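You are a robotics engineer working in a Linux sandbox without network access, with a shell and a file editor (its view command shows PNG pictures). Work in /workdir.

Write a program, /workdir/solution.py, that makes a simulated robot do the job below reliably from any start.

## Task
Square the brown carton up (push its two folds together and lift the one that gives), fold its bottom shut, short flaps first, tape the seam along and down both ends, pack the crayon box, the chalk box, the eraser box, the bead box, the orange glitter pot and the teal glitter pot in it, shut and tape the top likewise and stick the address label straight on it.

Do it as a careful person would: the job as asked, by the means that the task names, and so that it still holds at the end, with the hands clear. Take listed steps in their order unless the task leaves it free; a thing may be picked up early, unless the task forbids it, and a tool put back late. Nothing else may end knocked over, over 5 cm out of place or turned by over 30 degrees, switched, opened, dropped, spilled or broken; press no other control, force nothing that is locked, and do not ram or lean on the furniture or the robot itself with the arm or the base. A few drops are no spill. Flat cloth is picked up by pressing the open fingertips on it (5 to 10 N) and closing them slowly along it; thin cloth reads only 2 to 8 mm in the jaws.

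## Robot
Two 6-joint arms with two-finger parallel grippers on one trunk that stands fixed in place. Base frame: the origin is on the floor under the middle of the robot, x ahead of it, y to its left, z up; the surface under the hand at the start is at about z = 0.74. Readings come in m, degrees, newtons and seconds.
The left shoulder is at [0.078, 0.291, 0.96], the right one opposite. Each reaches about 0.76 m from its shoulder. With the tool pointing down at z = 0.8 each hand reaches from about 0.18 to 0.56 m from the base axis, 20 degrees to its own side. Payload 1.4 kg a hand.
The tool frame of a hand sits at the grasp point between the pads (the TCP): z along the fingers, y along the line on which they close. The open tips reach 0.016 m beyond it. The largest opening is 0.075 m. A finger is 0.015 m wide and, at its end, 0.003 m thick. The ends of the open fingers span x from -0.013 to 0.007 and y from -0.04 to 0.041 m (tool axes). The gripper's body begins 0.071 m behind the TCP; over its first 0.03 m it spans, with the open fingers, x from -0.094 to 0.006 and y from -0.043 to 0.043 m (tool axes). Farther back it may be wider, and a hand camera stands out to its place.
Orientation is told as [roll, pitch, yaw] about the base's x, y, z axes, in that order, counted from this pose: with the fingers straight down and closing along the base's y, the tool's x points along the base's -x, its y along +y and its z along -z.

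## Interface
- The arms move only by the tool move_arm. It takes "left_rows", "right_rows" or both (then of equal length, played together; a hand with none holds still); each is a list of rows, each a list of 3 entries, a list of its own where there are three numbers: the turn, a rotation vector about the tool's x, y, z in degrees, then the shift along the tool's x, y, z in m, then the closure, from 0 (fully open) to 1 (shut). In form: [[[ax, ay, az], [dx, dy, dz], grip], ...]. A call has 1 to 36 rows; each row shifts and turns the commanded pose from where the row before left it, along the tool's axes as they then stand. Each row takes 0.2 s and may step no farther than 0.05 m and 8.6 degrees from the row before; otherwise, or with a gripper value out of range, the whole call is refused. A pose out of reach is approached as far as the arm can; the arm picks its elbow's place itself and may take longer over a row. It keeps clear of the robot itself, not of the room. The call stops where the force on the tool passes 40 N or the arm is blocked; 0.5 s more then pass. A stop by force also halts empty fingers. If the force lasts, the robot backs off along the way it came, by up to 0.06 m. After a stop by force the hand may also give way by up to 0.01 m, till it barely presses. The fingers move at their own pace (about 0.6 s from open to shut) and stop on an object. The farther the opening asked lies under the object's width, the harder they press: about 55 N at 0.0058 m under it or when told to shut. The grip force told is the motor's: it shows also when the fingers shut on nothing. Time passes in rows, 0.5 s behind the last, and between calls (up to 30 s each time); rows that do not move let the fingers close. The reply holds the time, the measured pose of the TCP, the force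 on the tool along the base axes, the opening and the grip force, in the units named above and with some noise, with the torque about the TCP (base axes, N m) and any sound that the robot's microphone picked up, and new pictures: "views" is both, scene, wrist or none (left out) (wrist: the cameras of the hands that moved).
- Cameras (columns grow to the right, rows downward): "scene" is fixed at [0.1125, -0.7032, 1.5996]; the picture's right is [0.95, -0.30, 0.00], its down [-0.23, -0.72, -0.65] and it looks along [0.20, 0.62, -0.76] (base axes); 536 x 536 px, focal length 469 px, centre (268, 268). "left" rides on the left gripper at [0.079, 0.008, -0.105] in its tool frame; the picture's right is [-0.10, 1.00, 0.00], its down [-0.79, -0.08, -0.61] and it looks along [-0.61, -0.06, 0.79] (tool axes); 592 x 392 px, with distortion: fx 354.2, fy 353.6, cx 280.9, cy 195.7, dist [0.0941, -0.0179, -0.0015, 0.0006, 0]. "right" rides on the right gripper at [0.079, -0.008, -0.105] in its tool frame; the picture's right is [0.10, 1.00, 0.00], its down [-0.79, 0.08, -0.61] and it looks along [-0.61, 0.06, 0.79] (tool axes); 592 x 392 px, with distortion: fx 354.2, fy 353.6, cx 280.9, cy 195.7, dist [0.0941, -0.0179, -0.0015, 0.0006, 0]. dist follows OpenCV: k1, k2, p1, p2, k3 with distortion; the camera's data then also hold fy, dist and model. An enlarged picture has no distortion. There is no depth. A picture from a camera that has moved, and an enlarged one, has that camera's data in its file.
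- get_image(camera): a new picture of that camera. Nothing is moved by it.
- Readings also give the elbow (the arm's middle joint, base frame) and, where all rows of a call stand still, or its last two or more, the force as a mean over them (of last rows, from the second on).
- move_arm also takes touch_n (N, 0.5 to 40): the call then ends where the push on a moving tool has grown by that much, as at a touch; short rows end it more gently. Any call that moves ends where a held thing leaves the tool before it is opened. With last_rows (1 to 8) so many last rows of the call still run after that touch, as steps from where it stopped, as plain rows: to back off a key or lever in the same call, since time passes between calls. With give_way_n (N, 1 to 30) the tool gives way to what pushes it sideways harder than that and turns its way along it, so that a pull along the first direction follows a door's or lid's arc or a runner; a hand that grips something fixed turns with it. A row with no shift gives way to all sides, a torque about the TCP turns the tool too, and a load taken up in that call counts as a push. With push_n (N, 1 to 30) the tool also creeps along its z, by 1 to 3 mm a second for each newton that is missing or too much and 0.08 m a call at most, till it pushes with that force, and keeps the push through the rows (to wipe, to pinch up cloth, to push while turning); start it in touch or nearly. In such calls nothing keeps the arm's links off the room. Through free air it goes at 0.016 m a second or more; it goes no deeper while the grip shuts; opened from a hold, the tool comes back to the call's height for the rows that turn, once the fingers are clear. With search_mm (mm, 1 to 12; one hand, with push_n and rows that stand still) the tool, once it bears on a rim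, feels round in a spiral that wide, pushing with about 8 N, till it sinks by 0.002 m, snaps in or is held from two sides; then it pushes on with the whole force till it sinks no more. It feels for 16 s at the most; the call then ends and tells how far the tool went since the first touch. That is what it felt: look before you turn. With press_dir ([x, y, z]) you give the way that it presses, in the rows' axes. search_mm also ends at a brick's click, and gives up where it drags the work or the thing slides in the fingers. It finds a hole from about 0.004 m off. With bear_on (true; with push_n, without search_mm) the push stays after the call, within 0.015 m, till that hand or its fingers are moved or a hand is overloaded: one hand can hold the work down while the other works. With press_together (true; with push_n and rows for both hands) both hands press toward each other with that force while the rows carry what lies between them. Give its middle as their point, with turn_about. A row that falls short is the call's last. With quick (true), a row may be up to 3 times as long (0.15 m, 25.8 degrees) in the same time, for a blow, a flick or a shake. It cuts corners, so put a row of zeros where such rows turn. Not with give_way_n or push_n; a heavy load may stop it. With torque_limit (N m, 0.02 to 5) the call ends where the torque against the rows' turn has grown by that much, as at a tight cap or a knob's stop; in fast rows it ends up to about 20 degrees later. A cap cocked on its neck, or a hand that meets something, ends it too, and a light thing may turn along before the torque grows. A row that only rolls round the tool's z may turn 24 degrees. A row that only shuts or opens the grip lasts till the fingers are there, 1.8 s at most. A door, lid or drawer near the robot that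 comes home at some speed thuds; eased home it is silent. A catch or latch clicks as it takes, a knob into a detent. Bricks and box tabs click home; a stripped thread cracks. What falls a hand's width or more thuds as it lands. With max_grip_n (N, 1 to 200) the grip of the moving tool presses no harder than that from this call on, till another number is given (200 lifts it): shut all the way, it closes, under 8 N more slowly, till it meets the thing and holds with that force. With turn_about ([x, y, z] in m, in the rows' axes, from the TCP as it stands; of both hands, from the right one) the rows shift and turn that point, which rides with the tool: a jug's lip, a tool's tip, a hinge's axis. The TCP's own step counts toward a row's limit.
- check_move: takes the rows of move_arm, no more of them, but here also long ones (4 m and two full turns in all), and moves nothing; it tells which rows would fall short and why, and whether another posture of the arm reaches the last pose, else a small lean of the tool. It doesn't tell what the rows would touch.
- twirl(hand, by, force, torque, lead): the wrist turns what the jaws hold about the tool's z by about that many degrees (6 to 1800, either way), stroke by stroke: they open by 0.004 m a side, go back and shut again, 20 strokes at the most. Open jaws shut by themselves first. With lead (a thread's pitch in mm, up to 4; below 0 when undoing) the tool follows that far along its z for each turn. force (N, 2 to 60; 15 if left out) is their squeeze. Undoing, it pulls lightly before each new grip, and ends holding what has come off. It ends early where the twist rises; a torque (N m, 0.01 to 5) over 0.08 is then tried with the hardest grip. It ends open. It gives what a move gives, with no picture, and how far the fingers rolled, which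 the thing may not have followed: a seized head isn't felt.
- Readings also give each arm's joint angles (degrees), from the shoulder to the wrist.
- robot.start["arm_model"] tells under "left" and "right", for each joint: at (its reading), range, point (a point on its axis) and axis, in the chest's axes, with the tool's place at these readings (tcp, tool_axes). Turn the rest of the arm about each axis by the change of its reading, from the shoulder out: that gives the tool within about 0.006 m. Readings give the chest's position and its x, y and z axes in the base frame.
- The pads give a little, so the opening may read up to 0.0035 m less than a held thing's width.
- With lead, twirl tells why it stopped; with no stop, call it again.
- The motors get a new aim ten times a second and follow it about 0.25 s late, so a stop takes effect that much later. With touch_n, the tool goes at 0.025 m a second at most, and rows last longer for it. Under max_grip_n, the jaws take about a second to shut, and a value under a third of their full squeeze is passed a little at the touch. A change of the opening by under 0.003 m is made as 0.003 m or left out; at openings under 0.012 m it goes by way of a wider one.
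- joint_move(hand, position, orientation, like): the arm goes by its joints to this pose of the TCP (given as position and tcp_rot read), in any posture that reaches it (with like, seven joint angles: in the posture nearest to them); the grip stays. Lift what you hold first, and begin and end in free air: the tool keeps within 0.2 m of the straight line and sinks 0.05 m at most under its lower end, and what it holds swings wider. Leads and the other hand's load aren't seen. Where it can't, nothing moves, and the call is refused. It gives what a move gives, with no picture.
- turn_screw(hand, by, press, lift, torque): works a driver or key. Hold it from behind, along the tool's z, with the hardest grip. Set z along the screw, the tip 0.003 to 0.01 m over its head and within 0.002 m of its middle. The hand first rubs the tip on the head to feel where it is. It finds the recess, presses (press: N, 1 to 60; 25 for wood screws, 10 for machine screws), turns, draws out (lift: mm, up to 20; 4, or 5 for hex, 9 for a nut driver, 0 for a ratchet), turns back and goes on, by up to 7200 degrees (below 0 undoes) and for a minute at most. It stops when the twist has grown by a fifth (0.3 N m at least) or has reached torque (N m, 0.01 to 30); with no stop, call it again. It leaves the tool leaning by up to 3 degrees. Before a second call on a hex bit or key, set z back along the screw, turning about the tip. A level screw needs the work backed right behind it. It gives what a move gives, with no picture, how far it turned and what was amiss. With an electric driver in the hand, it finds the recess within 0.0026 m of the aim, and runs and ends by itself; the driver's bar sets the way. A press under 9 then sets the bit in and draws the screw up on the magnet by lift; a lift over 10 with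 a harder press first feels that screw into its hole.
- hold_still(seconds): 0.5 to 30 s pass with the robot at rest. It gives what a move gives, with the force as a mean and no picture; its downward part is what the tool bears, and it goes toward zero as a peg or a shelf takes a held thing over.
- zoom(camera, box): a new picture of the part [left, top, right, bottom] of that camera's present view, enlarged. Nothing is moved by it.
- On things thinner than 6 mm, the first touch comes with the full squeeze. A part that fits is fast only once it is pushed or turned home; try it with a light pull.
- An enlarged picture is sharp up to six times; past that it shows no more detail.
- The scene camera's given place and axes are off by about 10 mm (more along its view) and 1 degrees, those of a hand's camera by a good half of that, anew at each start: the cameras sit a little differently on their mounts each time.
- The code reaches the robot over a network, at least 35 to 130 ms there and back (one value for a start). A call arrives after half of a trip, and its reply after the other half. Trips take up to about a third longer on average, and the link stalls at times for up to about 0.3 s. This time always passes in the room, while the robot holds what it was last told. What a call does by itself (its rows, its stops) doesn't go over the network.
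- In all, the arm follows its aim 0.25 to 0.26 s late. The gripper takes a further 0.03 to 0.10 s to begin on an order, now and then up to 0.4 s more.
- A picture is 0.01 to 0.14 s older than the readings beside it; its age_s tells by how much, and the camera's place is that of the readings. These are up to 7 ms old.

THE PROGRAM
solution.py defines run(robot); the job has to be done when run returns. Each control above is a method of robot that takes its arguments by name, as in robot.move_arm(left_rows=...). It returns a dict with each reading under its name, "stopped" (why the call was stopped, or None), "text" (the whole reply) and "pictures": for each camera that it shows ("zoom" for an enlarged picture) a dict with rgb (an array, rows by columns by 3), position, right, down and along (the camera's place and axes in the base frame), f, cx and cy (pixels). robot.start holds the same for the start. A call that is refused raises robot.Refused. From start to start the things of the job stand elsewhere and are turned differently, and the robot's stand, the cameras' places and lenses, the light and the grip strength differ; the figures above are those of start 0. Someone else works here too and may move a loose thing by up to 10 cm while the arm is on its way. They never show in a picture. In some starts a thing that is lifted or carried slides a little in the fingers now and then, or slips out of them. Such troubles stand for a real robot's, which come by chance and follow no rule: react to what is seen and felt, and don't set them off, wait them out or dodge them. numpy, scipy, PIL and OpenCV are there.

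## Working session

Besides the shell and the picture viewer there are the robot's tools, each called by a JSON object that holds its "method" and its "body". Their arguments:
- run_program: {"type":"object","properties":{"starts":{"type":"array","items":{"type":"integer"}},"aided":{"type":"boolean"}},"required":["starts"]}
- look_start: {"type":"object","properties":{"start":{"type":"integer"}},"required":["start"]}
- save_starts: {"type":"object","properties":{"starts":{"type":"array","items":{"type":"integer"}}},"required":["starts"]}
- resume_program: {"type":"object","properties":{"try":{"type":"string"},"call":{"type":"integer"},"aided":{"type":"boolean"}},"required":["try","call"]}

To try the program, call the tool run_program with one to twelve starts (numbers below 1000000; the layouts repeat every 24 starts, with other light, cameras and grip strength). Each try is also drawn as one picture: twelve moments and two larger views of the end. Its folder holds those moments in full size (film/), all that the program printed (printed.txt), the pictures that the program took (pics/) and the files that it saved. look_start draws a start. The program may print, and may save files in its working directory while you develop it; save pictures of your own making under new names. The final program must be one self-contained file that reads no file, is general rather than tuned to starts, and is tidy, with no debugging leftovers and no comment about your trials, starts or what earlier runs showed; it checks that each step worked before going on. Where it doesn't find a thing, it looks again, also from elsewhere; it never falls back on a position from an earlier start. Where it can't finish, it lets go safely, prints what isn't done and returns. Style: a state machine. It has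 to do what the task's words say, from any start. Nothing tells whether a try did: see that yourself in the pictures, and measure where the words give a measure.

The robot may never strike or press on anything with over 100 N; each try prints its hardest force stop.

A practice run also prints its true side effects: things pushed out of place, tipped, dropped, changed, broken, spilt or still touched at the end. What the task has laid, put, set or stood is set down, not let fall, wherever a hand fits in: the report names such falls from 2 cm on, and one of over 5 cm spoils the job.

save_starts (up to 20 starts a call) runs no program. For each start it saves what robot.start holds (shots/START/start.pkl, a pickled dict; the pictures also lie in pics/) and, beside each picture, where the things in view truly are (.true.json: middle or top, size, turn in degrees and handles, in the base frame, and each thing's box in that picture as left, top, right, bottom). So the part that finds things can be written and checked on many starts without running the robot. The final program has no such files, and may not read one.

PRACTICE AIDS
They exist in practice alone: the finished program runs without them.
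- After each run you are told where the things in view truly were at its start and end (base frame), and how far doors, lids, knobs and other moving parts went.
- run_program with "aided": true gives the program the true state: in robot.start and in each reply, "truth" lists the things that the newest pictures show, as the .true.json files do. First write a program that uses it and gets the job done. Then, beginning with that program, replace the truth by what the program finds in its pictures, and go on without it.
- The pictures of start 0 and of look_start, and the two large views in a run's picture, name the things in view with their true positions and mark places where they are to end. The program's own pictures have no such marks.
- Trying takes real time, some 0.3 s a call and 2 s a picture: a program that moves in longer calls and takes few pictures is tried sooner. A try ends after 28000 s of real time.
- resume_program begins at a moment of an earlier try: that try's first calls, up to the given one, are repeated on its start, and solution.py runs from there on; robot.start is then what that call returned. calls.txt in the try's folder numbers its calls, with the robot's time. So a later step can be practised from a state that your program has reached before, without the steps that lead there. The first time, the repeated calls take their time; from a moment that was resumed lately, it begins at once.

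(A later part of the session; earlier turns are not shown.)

```bash
cd /workdir && cat dev/r.sh dev/s.sh dev/b.sh dev/y1.py; cat dev/devlib.py; W=170 dev/r.sh 140_start76 | tail -60
```

```text
#!/bin/bash
# dev/r.sh RUNDIR [from-call [to-call]] : short log
cd /workdir/runs/$1; python3 /workdir/dev/short.py log.txt | grep -v "heard: rip" | cut -c1-${W:-175} | awk -v a=${2:-0} -v b=${3:-99999} '{ if (match($0, /#[0-9]+/)) c=substr($0,RSTART+1,RLENGTH-1)+0; if (c>=a && c<=b) print }'
#!/bin/bash
# dev/s.sh RUNNUMBER : states and troubles of all starts of a run
cd /workdir/runs; for d in $1_*; do echo "--- $d: $(grep '^== ' $d/log.txt | awk '{printf "%s%s ", $2, $3}' | sed 's/find_carton#0 calibrate#12 //')"; grep -h "TROUBLE\|^end\|Error\|tape seen" $d/log.txt | sed 's/(the readings are from//' | cut -c1-200; grep -h '!!' $d/log.txt | grep -v "heard: rip\|heard: snap" | cut -c1-130; done
#!/bin/bash
# usage: dev/b.sh experiment.py [RUNDIR/CALL ...] ; builds solution.py with the dev harness and these checkpoints (chosen by the clock)
cd /workdir; cat src/*.py > tmp/lib.py; cat src/*.py dev/devlib.py "$1" > solution.py; shift
echo "RESUME = {}" >> solution.py
for c in "$@"; do d=runs/${c%/*}; n=${c#*/}; f=$(ls -t $d/ck_$(printf %04d $n)_* | tail -1); t=$(awk -v n=$n '$1==n{print $2}' $d/calls.txt)
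echo "RESUME[$t] = '$(base64 -w0 $f)'" >> solution.py; echo "resume: $f at $t"; done
python3 -m py_compile solution.py
SNAPS = True
def experiment(job, body):
    drive(job, (), 4)

# ======== development harness
import base64, pickle, time, traceback, zlib, inspect
np.set_printoptions(precision=3, suppress=True, linewidth=220)
LOG = open('log.txt', 'w')
TROUBLES = []
def log(*a):
    if a and isinstance(a[0], str) and a[0] == 'TROUBLE':
        TROUBLES.append(a); arms('trouble'); snap('trouble', None if 'carton' in SPY.job.body.things else vec(.45, 0, .8), .35)
    print(*a, file=LOG, flush=True)
def where(e):
    return '@' + '>'.join('%s:%d' % (f.name, f.lineno) for f in traceback.extract_tb(e.__traceback__)[1:]) if isinstance(e, Trouble) else traceback.format_exc()
RESUME = None
class Spy:
    def __init__(self, robot, calls=0):
        self._r = robot; self.start = robot.start; self.Refused = robot.Refused; self.calls = calls; self.truth = {}; self.clock = robot.start.get('clock', 0); self.job = None; self.verbose = False; self.last = robot.start
        self.note(robot.start)
    def note(self, r):
        self.clock = r.get('clock', self.clock)
        for t in r.get('truth') or []:
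            self.truth[t['name']] = dict(t, call=self.calls)
        if 'left_position' in r: self.last = r
    def __getattr__(self, name):
        f = getattr(self._r, name)
        def call(**k):
            r = f(**k); self.calls += 1; self.note(r)
            extra = [l for l in r['text'].split('\n') if name not in ('zoom', 'get_image') and not l.startswith(('left_', 'right_', 'chest', 'clock', 'left joints allow', 'right joints allow', 'truth', 'stops so far'))]
            if r['stopped'] or extra: log('  #%d t%.0f %s !!' % (self.calls, self.clock, name), r['stopped'] or '', ' ; '.join(extra)[:300])
            return r
        return call
SPY = None
def arms(tag='', hands=HANDS):
    b = SPY.job.body
    log('#%d t%.0f %s' % (SPY.calls, SPY.clock, tag), ' | '.join('%s %s e%s r%s f%s w%.0f F%.0f L%s' % (h[0], ints(1000 * b.arms[h].tip), ints(1000 * (b.arms[h].tip - b.arms[h].aimed @ TIP)), ints(rotvec(b.arms[h].pose.R @ b.arms[h].aimed.R.T)), ints(b.arms[h].felt), 1000*b.arms[h].width, norm(SPY.last[h+'_wrist_force']), ints(10*b.arms[h].lead[1:4])) for h in hands))
def ints(v):
    return '(' + ','.join('%d' % round(x) for x in v) + ')'
def carton_truth():
    s = ''; T = SPY.truth
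    for n, t in sorted(T.items(), key=lambda kv: kv[0].split()[::-1]):
        if n.startswith('brown carton') and 'now' in t and t['call'] >= SPY.calls - 1:
            w = n.split()[2:]; k = w[1][0]
            if k == 'w' or abs(t['now']) > 4: s += ' %s%s:%.0f' % (dict(back='K', front='F', left='L', right='R')[w[0]], k, t['now'])
    b = T.get('brown carton inside')
    return s + (' in %s %s' % (ints(1000 * vec(*b['top'])), b.get('yaw')) if b and b['call'] >= SPY.calls - 1 else '')
def keep(c, tag='', parts=(), points=()):
    im = np.clip(c.rgb, 0, 255).astype(np.uint8)[..., ::-1].copy()
    for part in parts: cv2.polylines(im, [cv2.convexHull(np.rint(16 * np.clip(c.project(part), -2000, 3000)).astype(np.int32))], True, (255, 0, 255), 1, cv2.LINE_AA, 4)
    cv2.imwrite('s%04d_%s.jpg' % (SPY.calls, str(tag).replace(' ', '_')), im, [1, 88])
def dump(cam, tag, **more):
    d = dict(rgb=cv2.imencode('.jpg', np.clip(cam.rgb, 0, 255).astype(np.uint8), [1, 96])[1], p=cam.pose.p, R=cam.pose.R, f=cam.f, c=cam.c, dist=cam.dist, call=SPY.calls, truth=SPY.truth,
             q={h: (a.q, a.errors, a.width) for h, a in SPY.job.body.arms.items()}, **{k: pack(v) for k, v in more.items()})
    pickle.dump(d, open('d%04d_%s.pkl' % (SPY.calls, str(tag).replace(' ', '_')), 'wb'))
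def true_place(name):
    t = SPY.truth.get({'gun': 'red tape gun', 'feeder': 'address label', 'card': 'leaflet'}.get(name, name))
    if not t or 'yaw' not in t: return None, ''
    P = level(*t['centre'][:2], TABLE, t['yaw'] + (90 if name in ('feeder', 'card') else 0))
    return (P @ level(-.0965, 0, 0, 0) if name == 'card' else P), ('' if t['call'] >= SPY.calls - 2 else ' old') + (' tilt %s' % t['tilt'] if t.get('tilt', 0) > 5 and name != 'card' else '')
def seen(name, fit, cameras, guess=None, doubt=None):
    if name == 'flat':
        return log('   #%d flat' % SPY.calls, ints(1000 * fit.p[:2]), round(fit.yaw, 1))
    q = 'o%.2f c%.2f s%.2f' % fit[1:]; F = fit.found
    if name == 'carton':
        log('   #%d carton' % SPY.calls, *(() if F is None else (ints(1000 * F.pose.p), round(F.pose.yaw), 'th%.0f' % F.corner, ints(F.upper))), q, '|', carton_truth())
        for k, c in enumerate(cameras): keep(c, SPY.job.state + str(k), [] if F is None else panel_corners(F)); dump(c, SPY.job.state + str(k), guess=guess, doubt=doubt, found=F)
        return
    if name == 'label':
        for c in cameras: keep(c, 'label_fit', [] if F is None else [brick((*-LABEL / 2, 0), (*LABEL / 2, 0), F)]); dump(c, 'label_fit', place=guess, found=F)
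        return log('   #%d label' % SPY.calls, *(() if F is None else (ints(1000 * guess.local(F.p)), round(wrap(F.yaw - guess.yaw), 1))), q)
    T, note = true_place(name); e = ''
    if T is not None and F is not None: e = 'err %s %d%s' % (ints(1000 * (F.p - T.p)[:2]), 0 if 'pot' in name else round(wrap(F.yaw - T.yaw, 180 if name in GOODS else 360)), note)
    log('   #%d %s' % (SPY.calls, name), *(() if F is None else (ints(1000 * F.p[:2]), round(F.yaw))), q, e)
    if SPY.job.state not in ('survey', 'find_carton') or name == 'card':
        for k, c in enumerate(cameras):
            keep(c, '%s%d' % (name, k), [] if F is None else [p for l in layers_at(LOOKS[name], F) for p in l]); dump(c, '%s%d' % (name, k), found=F)
def snap(tag='', at=None, size=.26):
    job = SPY.job; C = job.body.things.get('carton')
    c = job.body.look(C.pose.p + .03 * Z if at is None else at, size); log('   #%d %s' % (SPY.calls, tag), true_pose(), carton_truth()); keep(c, tag); return c
def true_pose():
    F = true_frame(None)
    return '' if F is None else 'T%s %d%s' % (ints(1000 * F.p), round(wrap(heading(F.R[:, 1]) - 90, 180)), '' if abs(F.R[2, 2]) > .998 else ' tilt%d' % round(np.degrees(np.arccos(abs(F.R[2, 2])))))
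SNAPS = False
def dbg(t):
    if not SNAPS: return arms(t)
    b = SPY.job.body; C = b.things.get('carton'); c = b.look(C.pose.p + .03 * Z, .26); keep(c, t); F = true_frame(None)
    if F is not None and abs(F.R[2, 2]) > .9: G = level(*F.p, wrap(heading(F.R[:, 1]) - 90 + 38, 180) - 38)
    else: G = BASE
    log('#%d %s' % (SPY.calls, t), ' | '.join('%s %s e%s r%.0f f%s w%.0f' % (h[0], ints(1000 * G.local(a.tip)), ints(1000 * (a.tip - a.aimed @ TIP) @ G.R), norm(rotvec(a.pose.R @ a.aimed.R.T)), ints(a.felt @ G.R), 1000 * a.width) for h, a in b.arms.items() if norm(a.aimed.p - PARK[h].p) > .03), true_pose(), carton_truth())
def fitlog(tag, guess, **doubt):
    c = SPY.job.body.look(guess.pose.p + .03 * Z, .26); f = locate_carton([c], guess, **{**dict(spread=.015, turn=8, shear=10, bend=(8, 15, 8, 8)), **doubt}); F = f.found
    log('   #%d %s' % (SPY.calls, tag), ints(1000 * F.pose.p), round(F.pose.yaw), 'th%.0f' % F.corner, ints(F.upper), 'o%.2f c%.2f s%.2f' % f[1:], '|', carton_truth()); keep(c, tag, panel_corners(F)); return F
def tape_views(job, C):
    body = job.body; dump(body.look(C.pose.p + .04 * Z, .15), 'tape_top', carton=C)
    for h, x in (('left', -1), ('right', 1)):
        c = body.view(h, C.pose @ vec(x * .11, 0, .02), .22, C.pose.R @ vec(x, 0, .5)); keep(c, 'tape_' + h); dump(c, 'tape_' + h, carton=C); body.park(h)
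def inside_view(job):
    C = job.carton
    for n in GOODS:
        t = SPY.truth.get(n)
        if t and PACK[n] not in job.todo and t['call'] >= SPY.calls - 1: log('      ', n, ints(1000 * C.pose.local(t['centre'])), round(wrap(t['yaw'] - C.pose.yaw, 180)), t.get('tilt'))
    if not set(PACK.values()) & set(job.todo):
        c = job.body.view('left', C.pose.p, .3); keep(c, 'inside'); dump(c, 'inside', carton=C)
def label_view(job, A, tag):
    F = A.label if tag == 'taken' else A.place
    c = job.body.look(F.p, .15); keep(c, 'label_' + tag); dump(c, 'label_' + tag, place=F, hold=A.hold); t = SPY.truth.get('address label')
    if t and t['call'] == SPY.calls: log('    label', tag, ints(1000 * F.local(vec(*t['centre']))), 'yaw %.1f' % wrap(t['yaw'] + 90 - F.yaw, 180), 'tilt', t['tilt'])
def pack(o):
    if isinstance(o, tuple) and hasattr(o, '_fields'): return ('__nt__', type(o).__name__, [pack(v) for v in o])
    if isinstance(o, dict): return {k: pack(v) for k, v in o.items()}
    if isinstance(o, list): return [pack(v) for v in o]
    if isinstance(o, tuple): return ('__t__', [pack(v) for v in o])
    if hasattr(o, '__dict__') and type(o).__name__ in globals(): return ('__o__', type(o).__name__, pack({k: v for k, v in o.__dict__.items() if k not in ('robot', 'left', 'right') and not (k == 'body' and type(o).__name__ != 'Job')}))
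    return o
def checkpoint():
    job = SPY.job; job.body.scene.rgb = np.zeros(job.body.scene.rgb.shape, np.uint8)
    open('ck_%04d_%s.pkl' % (SPY.calls, job.state), 'wb').write(zlib.compress(pickle.dumps((SPY.calls, pack(job), SPY.truth))))
    log('== %s #%d t%.0f wall %.0f' % (job.state, SPY.calls, SPY.clock, time.time() - T0))
def unpack_state(o):
    if isinstance(o, dict): return {k: unpack_state(v) for k, v in o.items()}
    if isinstance(o, list): return [unpack_state(v) for v in o]
    if isinstance(o, tuple):
        if o[0] == '__nt__': return globals()[o[1]](*unpack_state(o[2]))
        if o[0] == '__t__': return tuple(unpack_state(o[1]))
        x = object.__new__(globals()[o[1]]); x.__dict__.update(unpack_state(o[2])); return x
    return o
def begin(robot):
    global SPY, T0
    T0 = time.time()
    if RESUME:
        import os; clock = robot.start.get('clock')
        if clock is None: log('no clock', os.getcwd(), list(robot.start), robot.start['text'][:200]); m = re.search(r'clock: ([\d.]+)', robot.start['text']); clock = float(m.group(1)) if m else 0
        calls, packed, truth = pickle.loads(zlib.decompress(base64.b64decode(RESUME[min(RESUME, key=lambda t: abs(t - clock))])))
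        SPY = Spy(robot, calls); job = unpack_state(packed); body = job.eyes.body = job.body; body.robot = SPY; body.heard = ''; SPY.truth = {**truth, **SPY.truth}
        body.left, body.right = body.arms['left'], body.arms['right']; job.visits = Counter(job.visits)
        for a in body.arms.values(): a.astray = getattr(a, 'astray', False)
        if 'left_position' in robot.start: body.read(robot.start)
    else:
        SPY = Spy(robot); job = Job(SPY)
    SPY.job = job
    return job
def drive(job, until=(), troubles=2):
    n0 = len(TROUBLES)
    seq = Counter()
    while job.state and job.state not in until and len(TROUBLES) - n0 <= troubles:
        key = (job.state, len(job.todo)); seq[key] += 1
        if seq[key] > dict(make_room=9, place_flat=6, turn=7, pack=8, crease=6, centre=7, stand_up=6).get(job.state, 4): print('loop', key); break
        checkpoint(); job.step()
    checkpoint()
def run(robot):
    job = begin(robot)
    try:
        experiment(job, job.body)
    except Exception:
        log(traceback.format_exc()); print('failed:', traceback.format_exc()[-120:])
    log('end #%d t%.0f wall %.0f' % (SPY.calls, SPY.clock, time.time() - T0), job.todo); print('state', job.state, 'todo', len(job.todo))
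def true_frame(guess):
    """The carton's true frame (z toward the bottom flaps) from the newest picture's truth."""
    T = {n[13:]: t for n, t in SPY.truth.items() if n.startswith('brown carton') and t['call'] == SPY.calls and 'centre' in t}
    walls = {'front': (-SHORT / 2 * Y, Y, .0465), 'back': (SHORT / 2 * Y, -Y, .0465), 'left': (-LONG / 2 * X, X, .0425), 'right': (LONG / 2 * X, -X, .0425)}
    a, b = [], []
    for n, t in T.items():
        w = n.split() or ['front', 'wall']; c, inw, h = walls[w[0]]
        if w[1] != 'wall': c = c + (-1 if w[1] == 'top' else 1) * Z * (h + .0375 * cos(t['now'])) + inw * .0375 * sin(t['now'])
        a.append(c); b.append(t['centre'])
    if len(a) < 3: return None
    a, b = np.array(a), np.array(b); R, _ = Rotation.align_vectors(b - b.mean(0), a - a.mean(0)); R = R.as_matrix()
    return Pose(b.mean(0) - R @ a.mean(0), R)
       bead box (59,34,-2) 7 0
       orange glitter pot (-84,-33,-20) 1 0
       teal glitter pot (-77,25,-20) 59 0
== centre #779 t1435 wall 1576
== lean #779 t1435 wall 1576
  hold right F (0.01, -28, 1) (18,22,28,11,24,34)
   #788 carton (484,-36,788) -41 th90 (0,26,-1,3) o0.78 c1.68 s1.00 | 
== centre #788 t1464 wall 1608
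  attitudes (18,19,20) (15,-85,-50) (15,-85,-50)
  attitudes (22,22,22) (48,82,-31) (48,82,-31)
  slide 3 of 3 (50,80,-15,50,-80,-15) (126,126,125)
#798 t1487 clamp l (571,-3,759) e(-3,5,-15) r(1,1,0) f(-5,-9,0) w0 F12 L(-10,9,-10) | r (468,-129,771) e(-2,0,-3) r(0,2,0) f(8,9,-1) w0 F12 L(16,-9,-9)
#799 t1488 clamp l (571,-3,759) e(-3,5,-14) r(1,1,0) f(-5,-9,0) w0 F17 L(-10,9,-10) | r (468,-129,770) e(-2,0,-3) r(0,2,0) f(8,9,-1) w0 F13 L(16,-9,-9)
#800 t1489 clamp l (561,-6,759) e(-5,6,-14) r(1,1,0) f(-4,-10,-1) w0 F15 L(-10,9,-10) | r (465,-135,767) e(-1,2,-7) r(0,1,0) f(3,3,2) w0 F6 L(-2,9,8)
#801 t1490 clamp l (552,-11,758) e(-6,5,-15) r(0,1,0) f(-4,-10,-1) w0 F16 L(-10,9,-10) | r (466,-145,767) e(4,-1,-6) r(-1,1,-1) f(1,4,2) w0 F8 L(-10,9,10)
   #803 carton (472,-60,788) -30 th90 (1,23,-1,3) o0.75 c1.65 s0.99 |  Kb:90 Fb:90 Lb:90
== centre #803 t1492 wall 1638
  attitudes (22,20) (15,-85,-50) (15,-85,-50)
  attitudes (23,23) (43,75,-50) (43,75,-50)
  slide 2 of 2 (50,80,-15,50,-80,-15) (129,128)
#812 t1512 clamp l (549,-12,758) e(-6,4,-15) r(1,1,0) f(-3,-10,0) w0 F11 L(-10,9,-10) | r (475,-156,772) e(-1,-2,-2) r(0,1,-1) f(8,10,-4) w0 F11 L(10,-9,-10)
#813 t1513 clamp l (549,-12,758) e(-6,4,-15) r(1,1,0) f(-3,-10,0) w0 F13 L(-10,9,-10) | r (475,-156,772) e(-1,-2,-2) r(0,1,-1) f(8,10,-4) w0 F11 L(10,-9,-10)
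#814 t1514 clamp l (551,-13,762) e(-7,4,-12) r(1,1,0) f(-4,-9,-1) w0 F10 L(10,-9,10) | r (451,-142,763) e(-11,2,-10) r(0,4,1) f(7,9,-1) w0 F9 L(-10,9,-10)
   #816 carton (474,-61,788) -30 th90 (1,26,0,2) o0.76 c1.64 s0.99 |  Kb:90 Fb:90 Lb:90
== centre #816 t1516 wall 1666
  attitudes (22,20) (15,-85,-50) (15,-85,-50)
  attitudes (23,23) (43,75,-50) (43,75,-50)
  slide 2 of 2 (50,80,-15,50,-80,-15) (129,128)
#825 t1534 clamp l (556,-16,767) e(0,1,-6) r(0,0,1) f(-3,-9,0) w0 F12 L(-10,9,-23) | r (475,-156,770) e(-2,-1,-3) r(0,1,0) f(8,10,-3) w0 F12 L(15,-9,-10)
#826 t1534 clamp l (556,-16,768) e(0,1,-6) r(0,0,1) f(-3,-9,0) w0 F12 L(-10,9,-23) | r (475,-156,770) e(-2,-1,-3) r(0,1,0) f(8,9,-3) w0 F12 L(15,-9,-10)
#827 t1536 clamp l (556,-15,767) e(-2,1,-6) r(0,0,1) f(-4,-7,0) w0 F9 L(2,-9,-7) | r (456,-144,766) e(-6,0,-7) r(0,3,0) f(8,10,-2) w0 F9 L(-10,9,-10)
   #829 carton (473,-61,788) -30 th90 (1,23,1,2) o0.75 c1.64 s0.99 |  Kb:90 Fb:90 Lb:90
== centre #829 t1537 wall 1690
  attitudes (22,20) (15,-85,-50) (15,-85,-50)
  attitudes (23,23) (43,75,-50) (43,75,-50)
  slide 2 of 2 (50,80,-15,50,-80,-15) (129,128)
#835 t1552 clamp l (555,-14,763) e(-2,2,-11) r(0,1,1) f(-3,-11,0) w0 F14 L(-10,9,-20) | r (480,-158,774) e(3,-3,0) r(0,0,-1) f(8,10,-3) w0 F13 L(14,-9,-30)
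#836 t1553 clamp l (555,-14,763) e(-2,2,-11) r(0,1,1) f(-3,-11,0) w0 F13 L(-10,9,-20) | r (480,-158,774) e(3,-3,0) r(0,0,-1) f(8,10,-3) w0 F13 L(14,-9,-30)
#837 t1554 clamp l (554,-14,763) e(-4,3,-11) r(0,1,1) f(-4,-9,-1) w0 F8 L(4,-9,-2) | r (457,-144,765) e(-5,0,-8) r(0,2,0) f(8,10,-2) w0 F9 L(-10,9,-30)
   #839 carton (474,-61,788) -30 th90 (1,23,0,2) o0.75 c1.63 s0.99 |  Kb:90 Fb:90 Lb:90
== centre #839 t1556 wall 1712
  attitudes (22,20) (15,-85,-50) (15,-85,-50)
  attitudes (23,23) (43,75,-50) (43,75,-50)
  slide 2 of 2 (50,80,-15,50,-80,-15) (129,128)
#846 t1571 clamp l (554,-14,764) e(-3,2,-9) r(1,1,0) f(-3,-10,0) w0 F13 L(-10,9,-16) | r (477,-156,772) e(-2,-1,-2) r(0,1,0) f(8,10,-3) w0 F12 L(16,-9,-10)
#847 t1572 clamp l (554,-14,764) e(-3,2,-9) r(1,1,0) f(-3,-10,0) w0 F12 L(-10,9,-16) | r (476,-156,771) e(-2,-1,-2) r(0,2,-1) f(8,10,-3) w0 F12 L(16,-9,-10)
#848 t1573 clamp l (554,-14,764) e(-4,2,-10) r(1,1,0) f(-4,-10,0) w0 F9 L(-3,-8,-7) | r (455,-143,766) e(-7,1,-7) r(0,3,0) f(8,10,-2) w0 F9 L(-10,9,-10)
   #850 carton (475,-62,788) -30 th90 (0,24,0,1) o0.75 c1.63 s0.99 |  Kb:90 Fb:90 Lb:90
   #854 carton (475,-61,788) -30 th90 (3,23,0,3) o0.81 c1.67 s1.84 |  Kb:90 Lb:90 Rb:90
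== centre #854 t1588 wall 1751
  attitudes (21,20) (15,-85,-50) (15,-85,-50)
  attitudes (23,23) (43,75,-50) (43,75,-50)
  slide 2 of 2 (50,80,-15,50,-80,-15) (125,120)
#862 t1609 clamp l (557,-14,773) e(-1,2,0) r(0,0,0) f(-3,-9,-1) w0 F10 L(-10,9,-10) | r (479,-156,773) e(1,-1,0) r(0,0,0) f(9,11,-3) w0 F11 L(16,-9,-28)
#863 t1610 clamp l (557,-14,773) e(-1,2,0) r(0,0,0) f(-3,-9,-1) w0 F12 L(-10,9,-10) | r (479,-156,773) e(1,-1,0) r(0,0,0) f(9,11,-3) w0 F13 L(16,-9,-28)
#864 t1611 clamp l (557,-14,773) e(-1,2,0) r(0,0,0) f(-3,-9,0) w0 F13 L(-10,9,-10) | r (459,-144,767) e(-3,0,-7) r(0,2,0) f(9,11,-3) w0 F9 L(-10,9,-28)
   #866 carton (476,-60,788) -30 th90 (0,24,-1,3) o0.75 c1.64 s0.99 |  Kb:90 Fb:90 Lb:90
== centre #866 t1613 wall 1780
end #866 t1613 wall 1780 ['fold the top shut and tape it', 'stick the label on', 'put the tape gun back']
```

```bash
cd /workdir && cat src/g6_label.py; for s in 88 89 94 73; do echo "--- $s"; n=$(grep -m1 '^== label' runs/140_start$s/log.txt | sed 's/.*#\([0-9]*\).*/\1/'); W=190 dev/r.sh 140_start$s $n | grep -v "attitude\|clamp" | head -40; done
```

```text
# ---------------------------------------------------------------- the label
#
# The label's frame: x from the end that stands out of the feeder to the other, z up.

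LABEL = vec(.114, .076)
LABEL_HEIGHT, FREE_LENGTH = TABLE + .075, .101
LAYING = (48, 38, 28, 18, 10)


def feeder_under(label):
    return block(label, (-.033, -.06, -.075), (.085, .06, -.001))


def put_finger(body, hand, points, carton, force, partners):
    """Press shut fingertips on the lid at the first of these points; give tool axes that suit them all."""
    arm = body.arms[hand]
    R = body.attitude(hand, [points[0] + .03 * Z, *points[::-1]], [TABLE_TOP] + body.surroundings,
                      [[carton.hull]] * (len(points) + 1), partners)
    if arm.force.any():
        body.move(**{hand: [FREE, arm.aimed.shifted(.04 * Z)]}, speed=.08)
    body.approach(hand, tip_at(points[0] + .025 * Z, R), 1, 0)
    body.move(**{hand: [tip_at(points[0], R), -force * Z]}, speed=.05)
    return R


class Labelling:
    """The right hand pinches the label's free end, draws it off, and lays it from its other end on.

    The pinch has a bearing in the label's plane and one or the other finger on top. The hand cannot be
    held level, so the held end is pitched and twisted, at the feeder and over the lid, as far as needed."""

    def __init__(self, body, label, carton):
        self.body, self.label, self.carton = body, label, carton
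        others = [TABLE_TOP] + [thing for name, thing in body.things.items() if name not in ("carton", "feeder")]
        at_feeder = [(pitch, twist) for pitch in (0, 10, 20, 30, 40) for twist in (0, 10, 20, 30, 38)]
        at_lid = [(turn, pitch, twist) for turn in (0, 180) for pitch in (20, 30, 40) for twist in (0, 10, 20, 28)]
        steep, plans = ATTITUDES[ATTITUDES[:, 2, 2] < -.6][::2], []
        for pinch in [(bearing, flip) for bearing in range(-100, 101, 10) for flip in (1, -1)]:
            picks = body.easiest("right", [self.drawing(pinch, *bend) for bend in at_feeder], others + [carton.hull],
                                 width=.02, touched=[feeder_under(label)])
            lays = body.easiest("right", [[self.choose(pinch, *bend).pose(LAYING[0], .012), self.pose(LAYING[-1]), self.off(.03)]
                                          for bend in at_lid], others + [feeder_under(label)], width=.01,
                                touched=[carton.hull])
            pick_costs = crowding(picks[:, None], 14) + [.01 * pitch ** 2 + .02 * twist ** 2 for pitch, twist in at_feeder]
            lay_costs = crowding(lays[:, None], 14) + [.005 * pitch ** 2 + .1 * twist ** 2 for _, pitch, twist in at_lid]
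            pick, lay = pick_costs.argmin(), lay_costs.argmin()
            if min(picks[pick], lays[lay]) > -3:
                self.choose(pinch, *at_lid[lay])
                pin = body.ease("left", tip_at(self.pin, steep), width=0, touched=[carton.hull],
                                partner=body.right.angles(self.pose(LAYING[-1]))).max()
                plans.append((pick_costs[pick] + lay_costs[lay] + crowding(vec(pin), 16), pinch, at_feeder[pick], at_lid[lay]))
        if not plans:
            raise Trouble("the label is out of reach")
        _, pinch, pick, lay = min(plans)
        log("  label", min(plans))
        self.way = self.drawing(pinch, *pick)
        self.choose(pinch, *lay)

    @staticmethod
    def holding(point, pinch, pitch, twist):
        """The hand in the label's axes, with the middle of the held end at a point."""
        bearing, flip = pinch
        R = rot(Y, pitch) @ rot(X, -np.sign(bearing) * twist) @ rot(Z, bearing) @ axes(X, y=flip * Z)
        return tip_at(point - .021 * np.clip(bearing / 40, -1, 1) * Y, R)

    def drawing(self, pinch, pitch, twist):
        """The hand before the label, on it, and drawing it out and up."""
        on = self.holding(-.045 * X, pinch, pitch, twist)
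        return [self.label @ on.shifted(by) for by in
                (-.03 * unit(on.R[:, 2] * vec(1, 1, 0)), 0, vec(-.02, 0, .015), vec(-.005, 0, .11))]

    def choose(self, pinch, turn, pitch, twist):
        self.hold = pinch, pitch, twist
        self.place = self.aim = self.carton.pose @ level(0, -.028, HINGE_HEIGHT[LEFT] + SKIN, turn)
        return self

    @property
    def pin(self):
        return self.place @ vec(.032, 0, .001) + .012 * self.carton.pose.R[:, 1]

    def pose(self, slope, above=0.0):
        """The hand while the label slopes down to its place on the lid."""
        pinch, pitch, twist = self.hold
        held = vec(LABEL[0] / 2 - FREE_LENGTH * cos(slope), 0, FREE_LENGTH * sin(slope) + above + .0003 * twist)
        return self.aim @ self.holding(held, pinch, max(pitch, slope - 18), twist)

    def off(self, distance):
        """The hand when it has slid so far off the laid label."""
        pose = self.pose(LAYING[-1])
        return pose.shifted(distance * (unit(-pose.R[:, 2] * vec(1, 1, 0) - self.place.R[:, 0]) + .27 * Z))

    def take(self):
        body = self.body
        before, on, *drawn = self.way
        body.approach("right", before, closure(.03), 0)
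        body.move(right=on, speed=.05)
        body.settle("right")
        body.move(right=[1] * 4)
        body.move(right=drawn, speed=.04)
        body.right.carry(self.holding(np.zeros(3), self.hold[0], 0, 0).inverse(), vec((.04, 0, -.02, .045), (.08, 0, -.045, .045)))

    def bring(self):
        self.body.travel("right", self.pose(LAYING[0], .05), pace=.7)
        self.body.right.carry()
        self.lower()

    def lower(self):
        """Until the far end just lies on the lid, where it does not stick yet."""
        self.body.move(right=self.pose(LAYING[0], .012), speed=.08)
        self.body.settle("right")
        self.body.move(right=[self.pose(slope) for slope in LAYING[:3]], speed=.04)
        self.body.settle("right", tries=1)

    def correct(self, seen):
        """Lift it off again and lay it so that what is seen comes to its place."""
        self.body.move(right=self.pose(LAYING[1], .012), speed=.04)
        self.aim = self.place @ seen.inverse() @ self.aim
        self.lower()

    def stick(self):
        body = self.body
        body.move(right=[self.pose(slope) for slope in LAYING[3:]], speed=.04)
        put_finger(body, "left", [self.pin], self.carton, 7, [body.right.q])
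        body.move(right=[closure(.016)] * 3)
        body.move(right=self.off(.045), speed=.04)
        body.move(left=[FREE, body.left.aimed.shifted(.04 * Z)], speed=.08)
        body.park("left", "right")

    def smooth(self):
        """The left hand holds the carton while the right one strokes the label down, from the middle line out."""
        body = self.body
        strokes = [[self.place @ vec(x, y, .001) for x in (.048, -.08)] for y in (0, -.025, .025)]
        ends = [point for stroke in strokes for point in stroke]
        put_finger(body, "left", [self.carton.pose @ vec(0, .055, HINGE_HEIGHT[LEFT] + SKIN)], self.carton, 10,
                   body.right.angles(stack([tip_at(point, pointing(60, 25)) for point in ends])))
        R = put_finger(body, "right", ends, self.carton, 6, [body.left.q])
        for k, (start, end) in enumerate(strokes):
            if k:
                body.move(right=[tip_at(start + .015 * Z, R), tip_at(start, R), -6 * Z], speed=.08)
            body.move(right=(tip_at(end, R), 2 * unit(end - start) - 6 * Z), speed=.06); log("   stroke", ints(1000 * self.place.local(body.right.tip)))
            body.move(right=(tip_at(end + .015 * Z, R), FREE), speed=.08)
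        body.move(left=[FREE, body.left.aimed.shifted(.04 * Z)], speed=.08)
--- 88
== label #1000 t1889 wall 2225
   #1002 feeder (323,-518) 9 o1.00 c1.67 s1.00 err (11,1) 1
  label (np.float64(49.14892504980118), (20, -1), (10, 38), (0, 30, 0))
    label taken (-19,-4,86) yaw 5.3 tilt 43
    label laid (3,-6,24) yaw -2.3 tilt 29
   #1019 label (1,1,0) -2.1 o0.97 c1.56 s0.96
   stroke (-65,-3,1)
   stroke (-68,-29,1)
   stroke (-62,22,1)
    label smoothed (-18,-11,-2) yaw -6.3 tilt 0
   #1051 label (-12,-4,0) -6.4 o0.96 c1.53 s1.00
== return_gun #1051 t2009 wall 2384
   #1052 carton (473,-46,788) -45 th90 (90,90,90,90) o0.73 c1.49 s1.00 | 
   #1056 carton (472,-46,788) -45 th90 (90,90,90,90) o0.71 c1.44 s1.96 |  Fb:90 Lb:90
   #1060 carton (473,-45,788) -45 th90 (90,90,90,90) o0.74 c1.47 s2.94 |  Kb:90 Fb:90
   #1061 carton (472,-46,788) -45 th90 (90,90,90,90) o0.73 c1.48 s1.00 | 
   #1065 carton (473,-46,788) -45 th90 (90,90,90,90) o0.71 c1.44 s1.96 |  Fb:90 Lb:90
   #1069 carton (474,-46,788) -44 th90 (90,90,90,90) o0.73 c1.44 s2.95 |  Kb:90 Fb:90
#1069 t2069 trouble l (240,566,942) e(-2,4,8) r(1,-1,1) f(-1,-1,-5) w75 F2 L(2,9,10) | r (133,-602,935) e(1,1,1) r(0,0,0) f(-1,1,-6) w75 F2 L(10,9,10)
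   #1070 trouble  
TROUBLE return_gun the carton is not as expected @return_gun:3099>see_carton:2780
== return_gun #1072 t2076 wall 2442
   #1073 carton (473,-46,788) -45 th90 (90,90,90,90) o0.73 c1.49 s1.00 | 
   #1077 carton (472,-46,788) -44 th90 (90,90,90,90) o0.71 c1.44 s1.96 |  Fb:90 Lb:90
   #1081 carton (473,-46,788) -45 th90 (90,90,90,90) o0.74 c1.47 s2.94 |  Kb:90 Fb:90
   #1082 carton (472,-46,788) -45 th90 (90,90,90,90) o0.73 c1.48 s1.00 | 
   #1086 carton (473,-46,788) -44 th90 (90,90,90,90) o0.71 c1.44 s1.96 |  Fb:90 Lb:90
   #1090 carton (474,-45,788) -45 th90 (90,90,90,90) o0.73 c1.44 s2.94 |  Kb:90 Fb:90
#1090 t2137 trouble l (239,563,942) e(-3,1,8) r(0,-1,1) f(-1,-1,-5) w75 F1 L(2,9,10) | r (132,-602,934) e(1,1,0) r(1,0,0) f(-1,1,-5) w75 F1 L(10,9,10)
   #1091 trouble  
TROUBLE return_gun the carton is not as expected @return_gun:3099>see_carton:2780
== return_gun #1093 t2144 wall 2508
   #1094 carton (473,-45,788) -45 th90 (90,90,90,90) o0.73 c1.49 s1.00 | 
   #1098 carton (473,-46,788) -45 th90 (90,90,90,90) o0.71 c1.44 s1.96 |  Fb:90 Lb:90
   #1102 carton (473,-45,788) -45 th90 (90,90,90,90) o0.74 c1.47 s2.94 |  Kb:90 Fb:90
   #1103 carton (472,-46,788) -45 th90 (90,90,90,90) o0.73 c1.48 s1.00 | 
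   #1107 carton (473,-46,788) -44 th90 (90,90,90,90) o0.71 c1.44 s1.96 |  Fb:90 Lb:90
   #1111 carton (474,-45,788) -45 th90 (90,90,90,90) o0.73 c1.45 s2.93 |  Kb:90 Fb:90
#1111 t2208 trouble l (236,564,942) e(-7,2,8) r(0,0,1) f(0,-1,-5) w75 F2 L(2,9,10) | r (133,-602,934) e(2,1,0) r(0,0,0) f(-1,1,-5) w75 F1 L(10,9,10)
   #1112 trouble  
--- 89
== label #988 t1834 wall 2195
   #990 feeder (516,-378) 25 o0.98 c1.68 s0.96 err (-2,0) 0
  label (np.float64(39.50204574517085), (-60, 1), (40, 20), (180, 30, 10))
    label taken (-26,3,68) yaw -17.9 tilt 56
    label laid (10,-6,26) yaw -1.4 tilt 28
   #1010 label (5,-8,0) 1.3 o0.94 c1.62 s0.99
   stroke (-54,5,-2)
   stroke (-53,-21,-2)
   stroke (-52,29,-2)
    label smoothed (-25,-8,-2) yaw 13.6 tilt 0
   #1044 label (-25,-9,0) 13.3 o0.96 c1.55 s1.00
== return_gun #1044 t1954 wall 2337
   #1045 carton (479,-59,788) -24 th90 (90,90,90,90) o0.81 c1.46 s1.00 | 
  slide 4 of 4 (50,80,-15,50,-80,-15) (129,130,130,130)
   #1062 carton (485,-30,788) -20 th90 (90,90,90,90) o0.81 c1.53 s0.99 |  Kb:90 Fb:90 Lb:90
== return_gun #1062 t1990 wall 2373
   #1063 carton (484,-31,788) -21 th90 (90,90,90,90) o0.81 c1.52 s0.99 |  Kb:90 Fb:90 Lb:90
   #1068 gun (377,-575) 36 o0.90 c1.47 s0.49 err (-1,2) 0
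#1074 t2011 gun r (341,-620,742) e(-2,1,-3) r(0,0,0) f(0,0,-2) w22 F3 L(16,-8,-9)
   #1083 gun (571,-200) 3 o0.88 c1.59 s0.52 err (2,-1) 1
== None #1084 t2032 wall 2411
end #1084 t2032 wall 2411 ['stick the label on']

--- 94
== label #1022 t1908 wall 2255
   #1024 feeder (479,-502) -22 o0.94 c1.57 s1.00 err (-2,6) 1
  label (np.float64(75.68400093943981), (-40, 1), (40, 0), (180, 40, 0))
    label taken (-22,-2,68) yaw -5.7 tilt 51
    label laid (3,0,28) yaw -1.2 tilt 32
   #1043 label (2,-1,0) 0.8 o0.90 c1.43 s0.98
   stroke (-58,1,-3)
   stroke (-60,-23,-3)
   stroke (-58,31,-2)
    label smoothed (-12,-1,-2) yaw 1.8 tilt 0
   #1075 label (-6,-1,0) 2.4 o0.93 c1.49 s1.00
== return_gun #1075 t2030 wall 2391
   #1076 carton (475,-61,788) -36 th90 (90,90,90,90) o0.75 c1.53 s1.00 | 
   #1080 carton (475,-61,788) -36 th90 (90,90,90,90) o0.73 c1.47 s1.98 |  Fb:90 Lb:90
   #1084 carton (475,-61,788) -36 th90 (90,90,90,90) o0.75 c1.49 s2.98 |  Kb:90 Fb:90
   #1085 carton (474,-61,788) -35 th90 (90,90,90,90) o0.74 c1.51 s1.00 | 
   #1089 carton (474,-62,788) -35 th90 (90,90,90,90) o0.73 c1.47 s1.97 |  Fb:90 Lb:90
   #1093 carton (477,-62,788) -36 th90 (90,90,90,90) o0.74 c1.47 s2.97 |  Kb:90 Fb:90
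#1093 t2091 trouble l (244,562,937) e(2,0,3) r(0,0,0) f(-2,0,-6) w75 F1 L(10,9,10) | r (129,-600,934) e(-2,2,0) r(0,0,0) f(0,1,-5) w74 F1 L(10,9,10)
   #1094 trouble  
TROUBLE return_gun the carton is not as expected @return_gun:3099>see_carton:2780
== return_gun #1096 t2098 wall 2454
   #1097 carton (475,-61,788) -36 th90 (90,90,90,90) o0.75 c1.53 s1.00 | 
   #1101 carton (475,-62,788) -36 th90 (90,90,90,90) o0.73 c1.47 s1.97 |  Fb:90 Lb:90
   #1105 carton (475,-61,788) -36 th90 (90,90,90,90) o0.75 c1.49 s2.97 |  Kb:90 Fb:90
   #1106 carton (474,-61,788) -35 th90 (90,90,90,90) o0.74 c1.52 s1.00 | 
   #1110 carton (477,-62,788) -36 th90 (90,90,90,90) o0.73 c1.47 s1.97 |  Fb:90 Lb:90
   #1114 carton (477,-62,788) -35 th90 (90,90,90,90) o0.74 c1.48 s2.97 |  Kb:90 Fb:90
#1114 t2162 trouble l (242,563,938) e(0,1,3) r(0,0,1) f(-1,0,-6) w75 F2 L(10,9,10) | r (130,-600,935) e(-2,3,1) r(0,0,0) f(0,1,-6) w74 F2 L(10,9,10)
   #1115 trouble  
TROUBLE return_gun the carton is not as expected @return_gun:3099>see_carton:2780
== return_gun #1117 t2169 wall 2521
   #1118 carton (475,-61,788) -36 th90 (90,90,90,90) o0.75 c1.53 s1.00 | 
   #1122 carton (475,-62,788) -36 th90 (90,90,90,90) o0.73 c1.48 s1.98 |  Fb:90 Lb:90
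   #1126 carton (476,-61,788) -36 th90 (90,90,90,90) o0.75 c1.49 s2.98 |  Kb:90 Fb:90
   #1127 carton (474,-61,788) -35 th90 (90,90,90,90) o0.74 c1.51 s1.00 | 
   #1131 carton (477,-62,788) -36 th90 (90,90,90,90) o0.73 c1.47 s1.97 |  Fb:90 Lb:90
   #1135 carton (477,-62,788) -35 th90 (90,90,90,90) o0.74 c1.48 s2.96 |  Kb:90 Fb:90
#1135 t2233 trouble l (241,560,936) e(-2,-1,2) r(0,0,0) f(-1,0,-5) w75 F2 L(10,9,10) | r (129,-600,935) e(-3,2,1) r(0,0,0) f(0,1,-5) w74 F1 L(10,9,10)
   #1136 trouble  
--- 73
== label #1004 t1804 wall 2126
   #1006 feeder (484,-479) 4 o0.98 c1.65 s1.00 err (0,4) 0
  label (np.float64(31.850356734362336), (-60, 1), (40, 10), (180, 40, 0))
  #1011 t1821 move_arm !! stopped in row 2 (right hand): the force on the tool passed its limit at 40 N (the readings are from after the stop); the commanded pose is now the measured one sto
#1011 t1821 trouble l (242,562,929) e(0,0,-5) r(1,0,0) f(-1,0,3) w75 F1 L(10,-9,10) | r (444,-461,835) e(0,0,0) r(0,0,0) f(0,0,0) w0 F2 L(0,0,0)
   #1012 trouble T(486,-51,787) -38  Fb:90 Lb:90
TROUBLE label stopped in row 2 (right hand): the force on the tool passed its limit at 40 N (the readings are from @label:3081>take:2182>move:693>play:644
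== label #1017 t1829 wall 2153
   #1019 feeder (483,-480) 4 o0.11 c0.15 s0.95 err (25,33) -106 tilt 99
   #1024 feeder (472,-484) 56 o0.09 c0.18 s1.00 err (355,96) 27 tilt 90
   #1029 feeder o0.00 c0.00 s0.00 
   #1033 feeder (519,-468) -105 o0.20 c0.21 s0.41 err (430,168) -117 tilt 102
   #1037 feeder o0.00 c0.00 s0.00 
   #1041 feeder o0.00 c0.00 s0.00 
   #1045 feeder o0.00 c0.00 s0.00 
#1045 t1895 trouble l (239,559,933) e(-3,-2,-1) r(0,0,0) f(0,-1,1) w75 F7 L(10,-9,10) | r (131,-604,938) e(0,-2,4) r(-1,0,0) f(0,0,2) w75 F3 L(-10,-9,10)
   #1046 trouble  
TROUBLE label the feeder is not to be seen @label:3078>confirm:2577>find:2566
== label #1048 t1897 wall 2242
   #1050 feeder (496,-479) 3 o0.23 c0.20 s1.00 err (-6,31) -147 tilt 98
   #1055 feeder (481,-479) 4 o0.08 c0.15 s1.00 err (383,148) -19 tilt 91
   #1059 feeder o0.00 c0.00 s0.00 
   #1063 feeder (547,-491) -175 o0.00 c0.12 s0.00 err (458,146) 172 tilt 102
   #1067 feeder o0.00 c0.00 s0.00 
   #1071 feeder o0.00 c0.00 s0.00 
   #1075 feeder o0.00 c0.00 s0.00 
#1075 t1962 trouble l (242,563,934) e(0,1,0) r(0,0,0) f(0,-1,0) w75 F6 L(10,-9,10) | r (131,-606,936) e(0,-3,2) r(-1,0,0) f(1,1,3) w75 F3 L(-10,-9,10)
   #1076 trouble  
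TROUBLE label the feeder is not to be seen @label:3078>confirm:2577>find:2566
== label #1078 t1964 wall 2319
   #1080 feeder (495,-480) 3 o0.23 c0.20 s1.00 err (-6,29) -147 tilt 98
   #1085 feeder (482,-480) 4 o0.08 c0.15 s1.00 err (382,147) -21 tilt 90
   #1089 feeder o0.00 c0.00 s0.00 
   #1093 feeder (497,-495) 14 o0.00 c-0.07 s0.02 err (408,141) 2 tilt 103
   #1097 feeder o0.00 c0.00 s0.00 
   #1101 feeder o0.00 c0.00 s0.00 
   #1105 feeder o0.00 c0.00 s0.00 
#1105 t2029 trouble l (242,562,931) e(0,0,-3) r(0,0,0) f(0,-1,1) w75 F5 L(10,-9,10) | r (132,-607,935) e(0,-4,1) r(-1,0,0) f(0,1,3) w75 F3 L(-10,-9,10)
   #1106 trouble  
TROUBLE label the feeder is not to be seen @label:3078>confirm:2577>find:2566
```

```bash
cd /workdir && sed -n 60,240p src/b_arm.py
```

```text
    """The joint angles (elbow up) of one or many tool poses; beyond reach the elbow leaves its range."""
    s = SIDE[hand]
    x, z = pose.R[..., 0], pose.R[..., 2]
    knuckle = pose.p - .1663 * z - .044 * x - vec(.06, .3 * s, .96)
    out = unit(knuckle * vec(1, 1, 0))
    across = np.cross(Z, out)
    link = unit(z - dot(z, across)[..., None] * across)
    wrist = knuckle - .074 * link - .02 * out
    upper, fore = .264, np.hypot(.245, .06)
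    span = (dot(wrist, wrist) - upper ** 2 - fore ** 2) / (2 * upper * fore)
    bend = np.degrees(np.arccos(np.clip(span, -1, 1)))
    q2 = angle_of(wrist[..., 2], dot(wrist, out)) - angle_of(upper + fore * cos(bend), fore * sin(bend))
    q3 = bend + angle_of(.245, .06) - 100 * np.maximum(span - 1, 0)
    q4 = wrap(angle_of(dot(link, out), -link[..., 2]) - q2 - q3 + 90)
    q5 = 90 + s * angle_of(dot(z, link), dot(z, across))
    under = np.cross(across, link)
    q6 = -s * angle_of(dot(under, x), dot(np.cross(under, x), z))
    return np.stack([-s * angle_of(out[..., 0], out[..., 1]), q2, q3, q4, q5, q6], -1)


def levers(hand, q, point):
    """Joint torques (rows) for a newton along each base axis (columns) at a point of the tool."""
    p, R, _, _ = chain(hand, q + .01 * np.vstack([np.zeros(6), np.eye(6)]))
    places = p + R @ point
    return (places[1:] - places[0]) / np.radians(.01)


def room_in_joints(q):
    """Degrees left to the nearest joint stop, to a straight or folded elbow or to a locked wrist."""
    q = np.asarray(q)
    stops = np.minimum(q - LIMITS[:, 0], LIMITS[:, 1] - q).min(-1)
    return np.min([stops, (q[..., 2] - 24) / 2, 162 - q[..., 2], 78 - np.abs(q[..., 4] - 90)], 0)


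def foot_error(hand, errors):
    foot, tilt = vec(.06, .3 * SIDE[hand], .919), from_rotvec(errors[9:12])
    return Pose(foot - tilt @ foot + errors[6:9], tilt)


def joint_errors(hand, q, errors):
    return errors[:6] + np.pad(errors[12:16] * chain(hand, q)[3], ((0, 0), (1, 1)))


def true_chain(hand, q, errors):
    """Where the tool and the links really are at these motor angles."""
    p, R, links, _ = chain(hand, q + joint_errors(hand, q, errors))
    foot = foot_error(hand, errors)
    return foot @ p, foot.R @ R, foot @ links


def read_pose(reply, hand):
    turn = Rotation.from_euler("xyz", reply[hand + "_tcp_rot"], degrees=True).as_matrix()
    return Pose(np.array(reply[hand + "_position"], float), turn @ DOWN)


def pointing(toward, tilt, roll=0.0):
    """Tool axes: straight down, then tilted so that the fingers point toward a heading, then rolled."""
    return rot(Z, toward) @ rot(Y, -tilt) @ DOWN @ rot(Z, roll)


def tip_at(point, R):
    """The tool pose that puts the middle between the fingertips at a point."""
    return Pose(np.asarray(point, float) - R @ TIP, R)


def drawn_back(pose, distance):
    return pose.shifted(-distance * pose.R[:, 2])


def closure(width):
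    return float(np.clip(1 - width / WIDEST, 0, 1))


class Arm:
    """One arm: its calibration, its last readings and what it was last told."""

    def __init__(self, hand, reply):
        self.hand, self.foot = hand, vec(.06, .3 * SIDE[hand], .919)
        self.errors = USUAL_ERRORS.copy()
        self.sent = read_pose(reply, hand)
        self.aim = joint_angles(hand, self.sent)
        self.lead = self.bias = np.zeros(6)
        self.force = np.zeros(3)
        self.carry()
        self.read(reply)
        self.astray = True
        self.grip = closure(self.width)
        picture = reply["pictures"][hand]
        self.mount = self.sent.inverse() @ Camera(picture).pose

    def read(self, reply):
        self.q = joint_angles(self.hand, read_pose(reply, self.hand))
        self.width, self.joints = reply[self.hand + "_gripper_width"], list(reply[self.hand + "_joint angles"])

    def carry(self, held=None, balls=np.zeros((0, 4)), weight=0.0, weight_at=np.zeros(3)):
        """Note what the hand holds: its frame in the tool's axes, balls that cover it and its weight."""
        frame = BASE if held is None else held
        self.held, self.load = held, np.c_[frame @ balls[:, :3], balls[:, 3]]
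        self.weight, self.weight_at, self.presses_at = weight, frame @ weight_at, TIP

    @property
    def pinching(self):
        return self.grip == 1 and self.width > .0012

    def pose_at(self, q):
        p, R, _ = true_chain(self.hand, q, self.errors)
        return Pose(p[0], R[0])

    @property
    def strain(self):
        """How far each motor is behind its command."""
        return self.aim + self.lead + self.bias - self.q

    def bias_for(self, q, force):
        """How far beyond these angles the soft motors must be sent to bear the load and press."""
        if not self.weight and not force.any():
            return np.zeros(6)
        return (levers(self.hand, q, self.presses_at) @ force
                + levers(self.hand, q, self.weight_at)[:, 2] * self.weight) / STIFFNESS

    def force_for(self, deflection):
        """The force at the pressing point that best explains so much give in the motors."""
        per_newton = levers(self.hand, self.q, self.presses_at) / STIFFNESS[:, None]
        return np.linalg.lstsq(per_newton / FRICTION[:, None], deflection / FRICTION, rcond=None)[0]

    @property
    def felt(self):
        """The force with which the hand presses."""
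        return self.force_for(self.strain - self.bias_for(self.q, np.zeros(3)))

    @property
    def wanting(self):
        """The further force that would bring the hand to its aim."""
        return self.force_for(self.aim - self.q + WIND_UP * self.strain)

    @property
    def pose(self):
        return self.pose_at(self.q - WIND_UP * self.strain)

    @property
    def aimed(self):
        return self.pose_at(self.aim)

    @property
    def tip(self):
        return self.pose @ TIP

    @property
    def lag(self):
        return self.tip - self.aimed @ TIP

    def angles(self, pose):
        """The motor angles that really bring the tool to a pose, or to each of a stack of poses."""
        foot = foot_error(self.hand, self.errors).inverse()
        q = joint_angles(self.hand, Pose(foot @ pose.p, foot.R @ pose.R))
        return q - joint_errors(self.hand, q.reshape(-1, 6), self.errors).reshape(q.shape)

    def room(self, *poses):
        return float(room_in_joints(self.angles(stack(poses))).min())

    def in_joints(self, rows):
        """Rows of (pose, grip, force) with motor angles for the poses. The arm stops short of poses just beyond its reach."""
        q, reached, least = self.aim, self.aimed, min(-3, room_in_joints(self.aim) - 1)
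        for pose, grip, force in rows:
            if self.room(pose) > least:
                q, reached = self.angles(pose), pose
            elif norm(pose.p - reached.p) > .03:
                raise Trouble(f"the {self.hand} arm cannot reach")
            yield q, grip, force

    def balls(self, q, width=None):
        """Middles (rows by balls by 3) and radii of balls that cover the arm and its load."""
        p, R, links = true_chain(self.hand, q, self.errors)
        finger = FINGER_BALLS + vec(0, (self.width if width is None else width) / 2, 0, 0)
        tool = np.vstack([finger, finger * vec(1, -1, 1, 1), PALM_BALLS, self.load])
        spots = [(0, 1, .5, .05), (0, 1, .8, .05), (1, 2, .3, .06), (2, 3, .25, .04), (2, 3, .5, .04),
                 (2, 3, .75, .04), (2, 3, 1, .045), (3, 4, 1, .038), (4, 5, 1, .04)]
        along = np.stack([links[:, a] + part * (links[:, b] - links[:, a]) for a, b, part, _ in spots], 1)
        middles = np.concatenate([along, p[:, None] + np.einsum("nij,kj->nki", R, tool[:, :3])], 1)
        return middles, np.r_[[spot[3] for spot in spots], tool[:, 3]]
```

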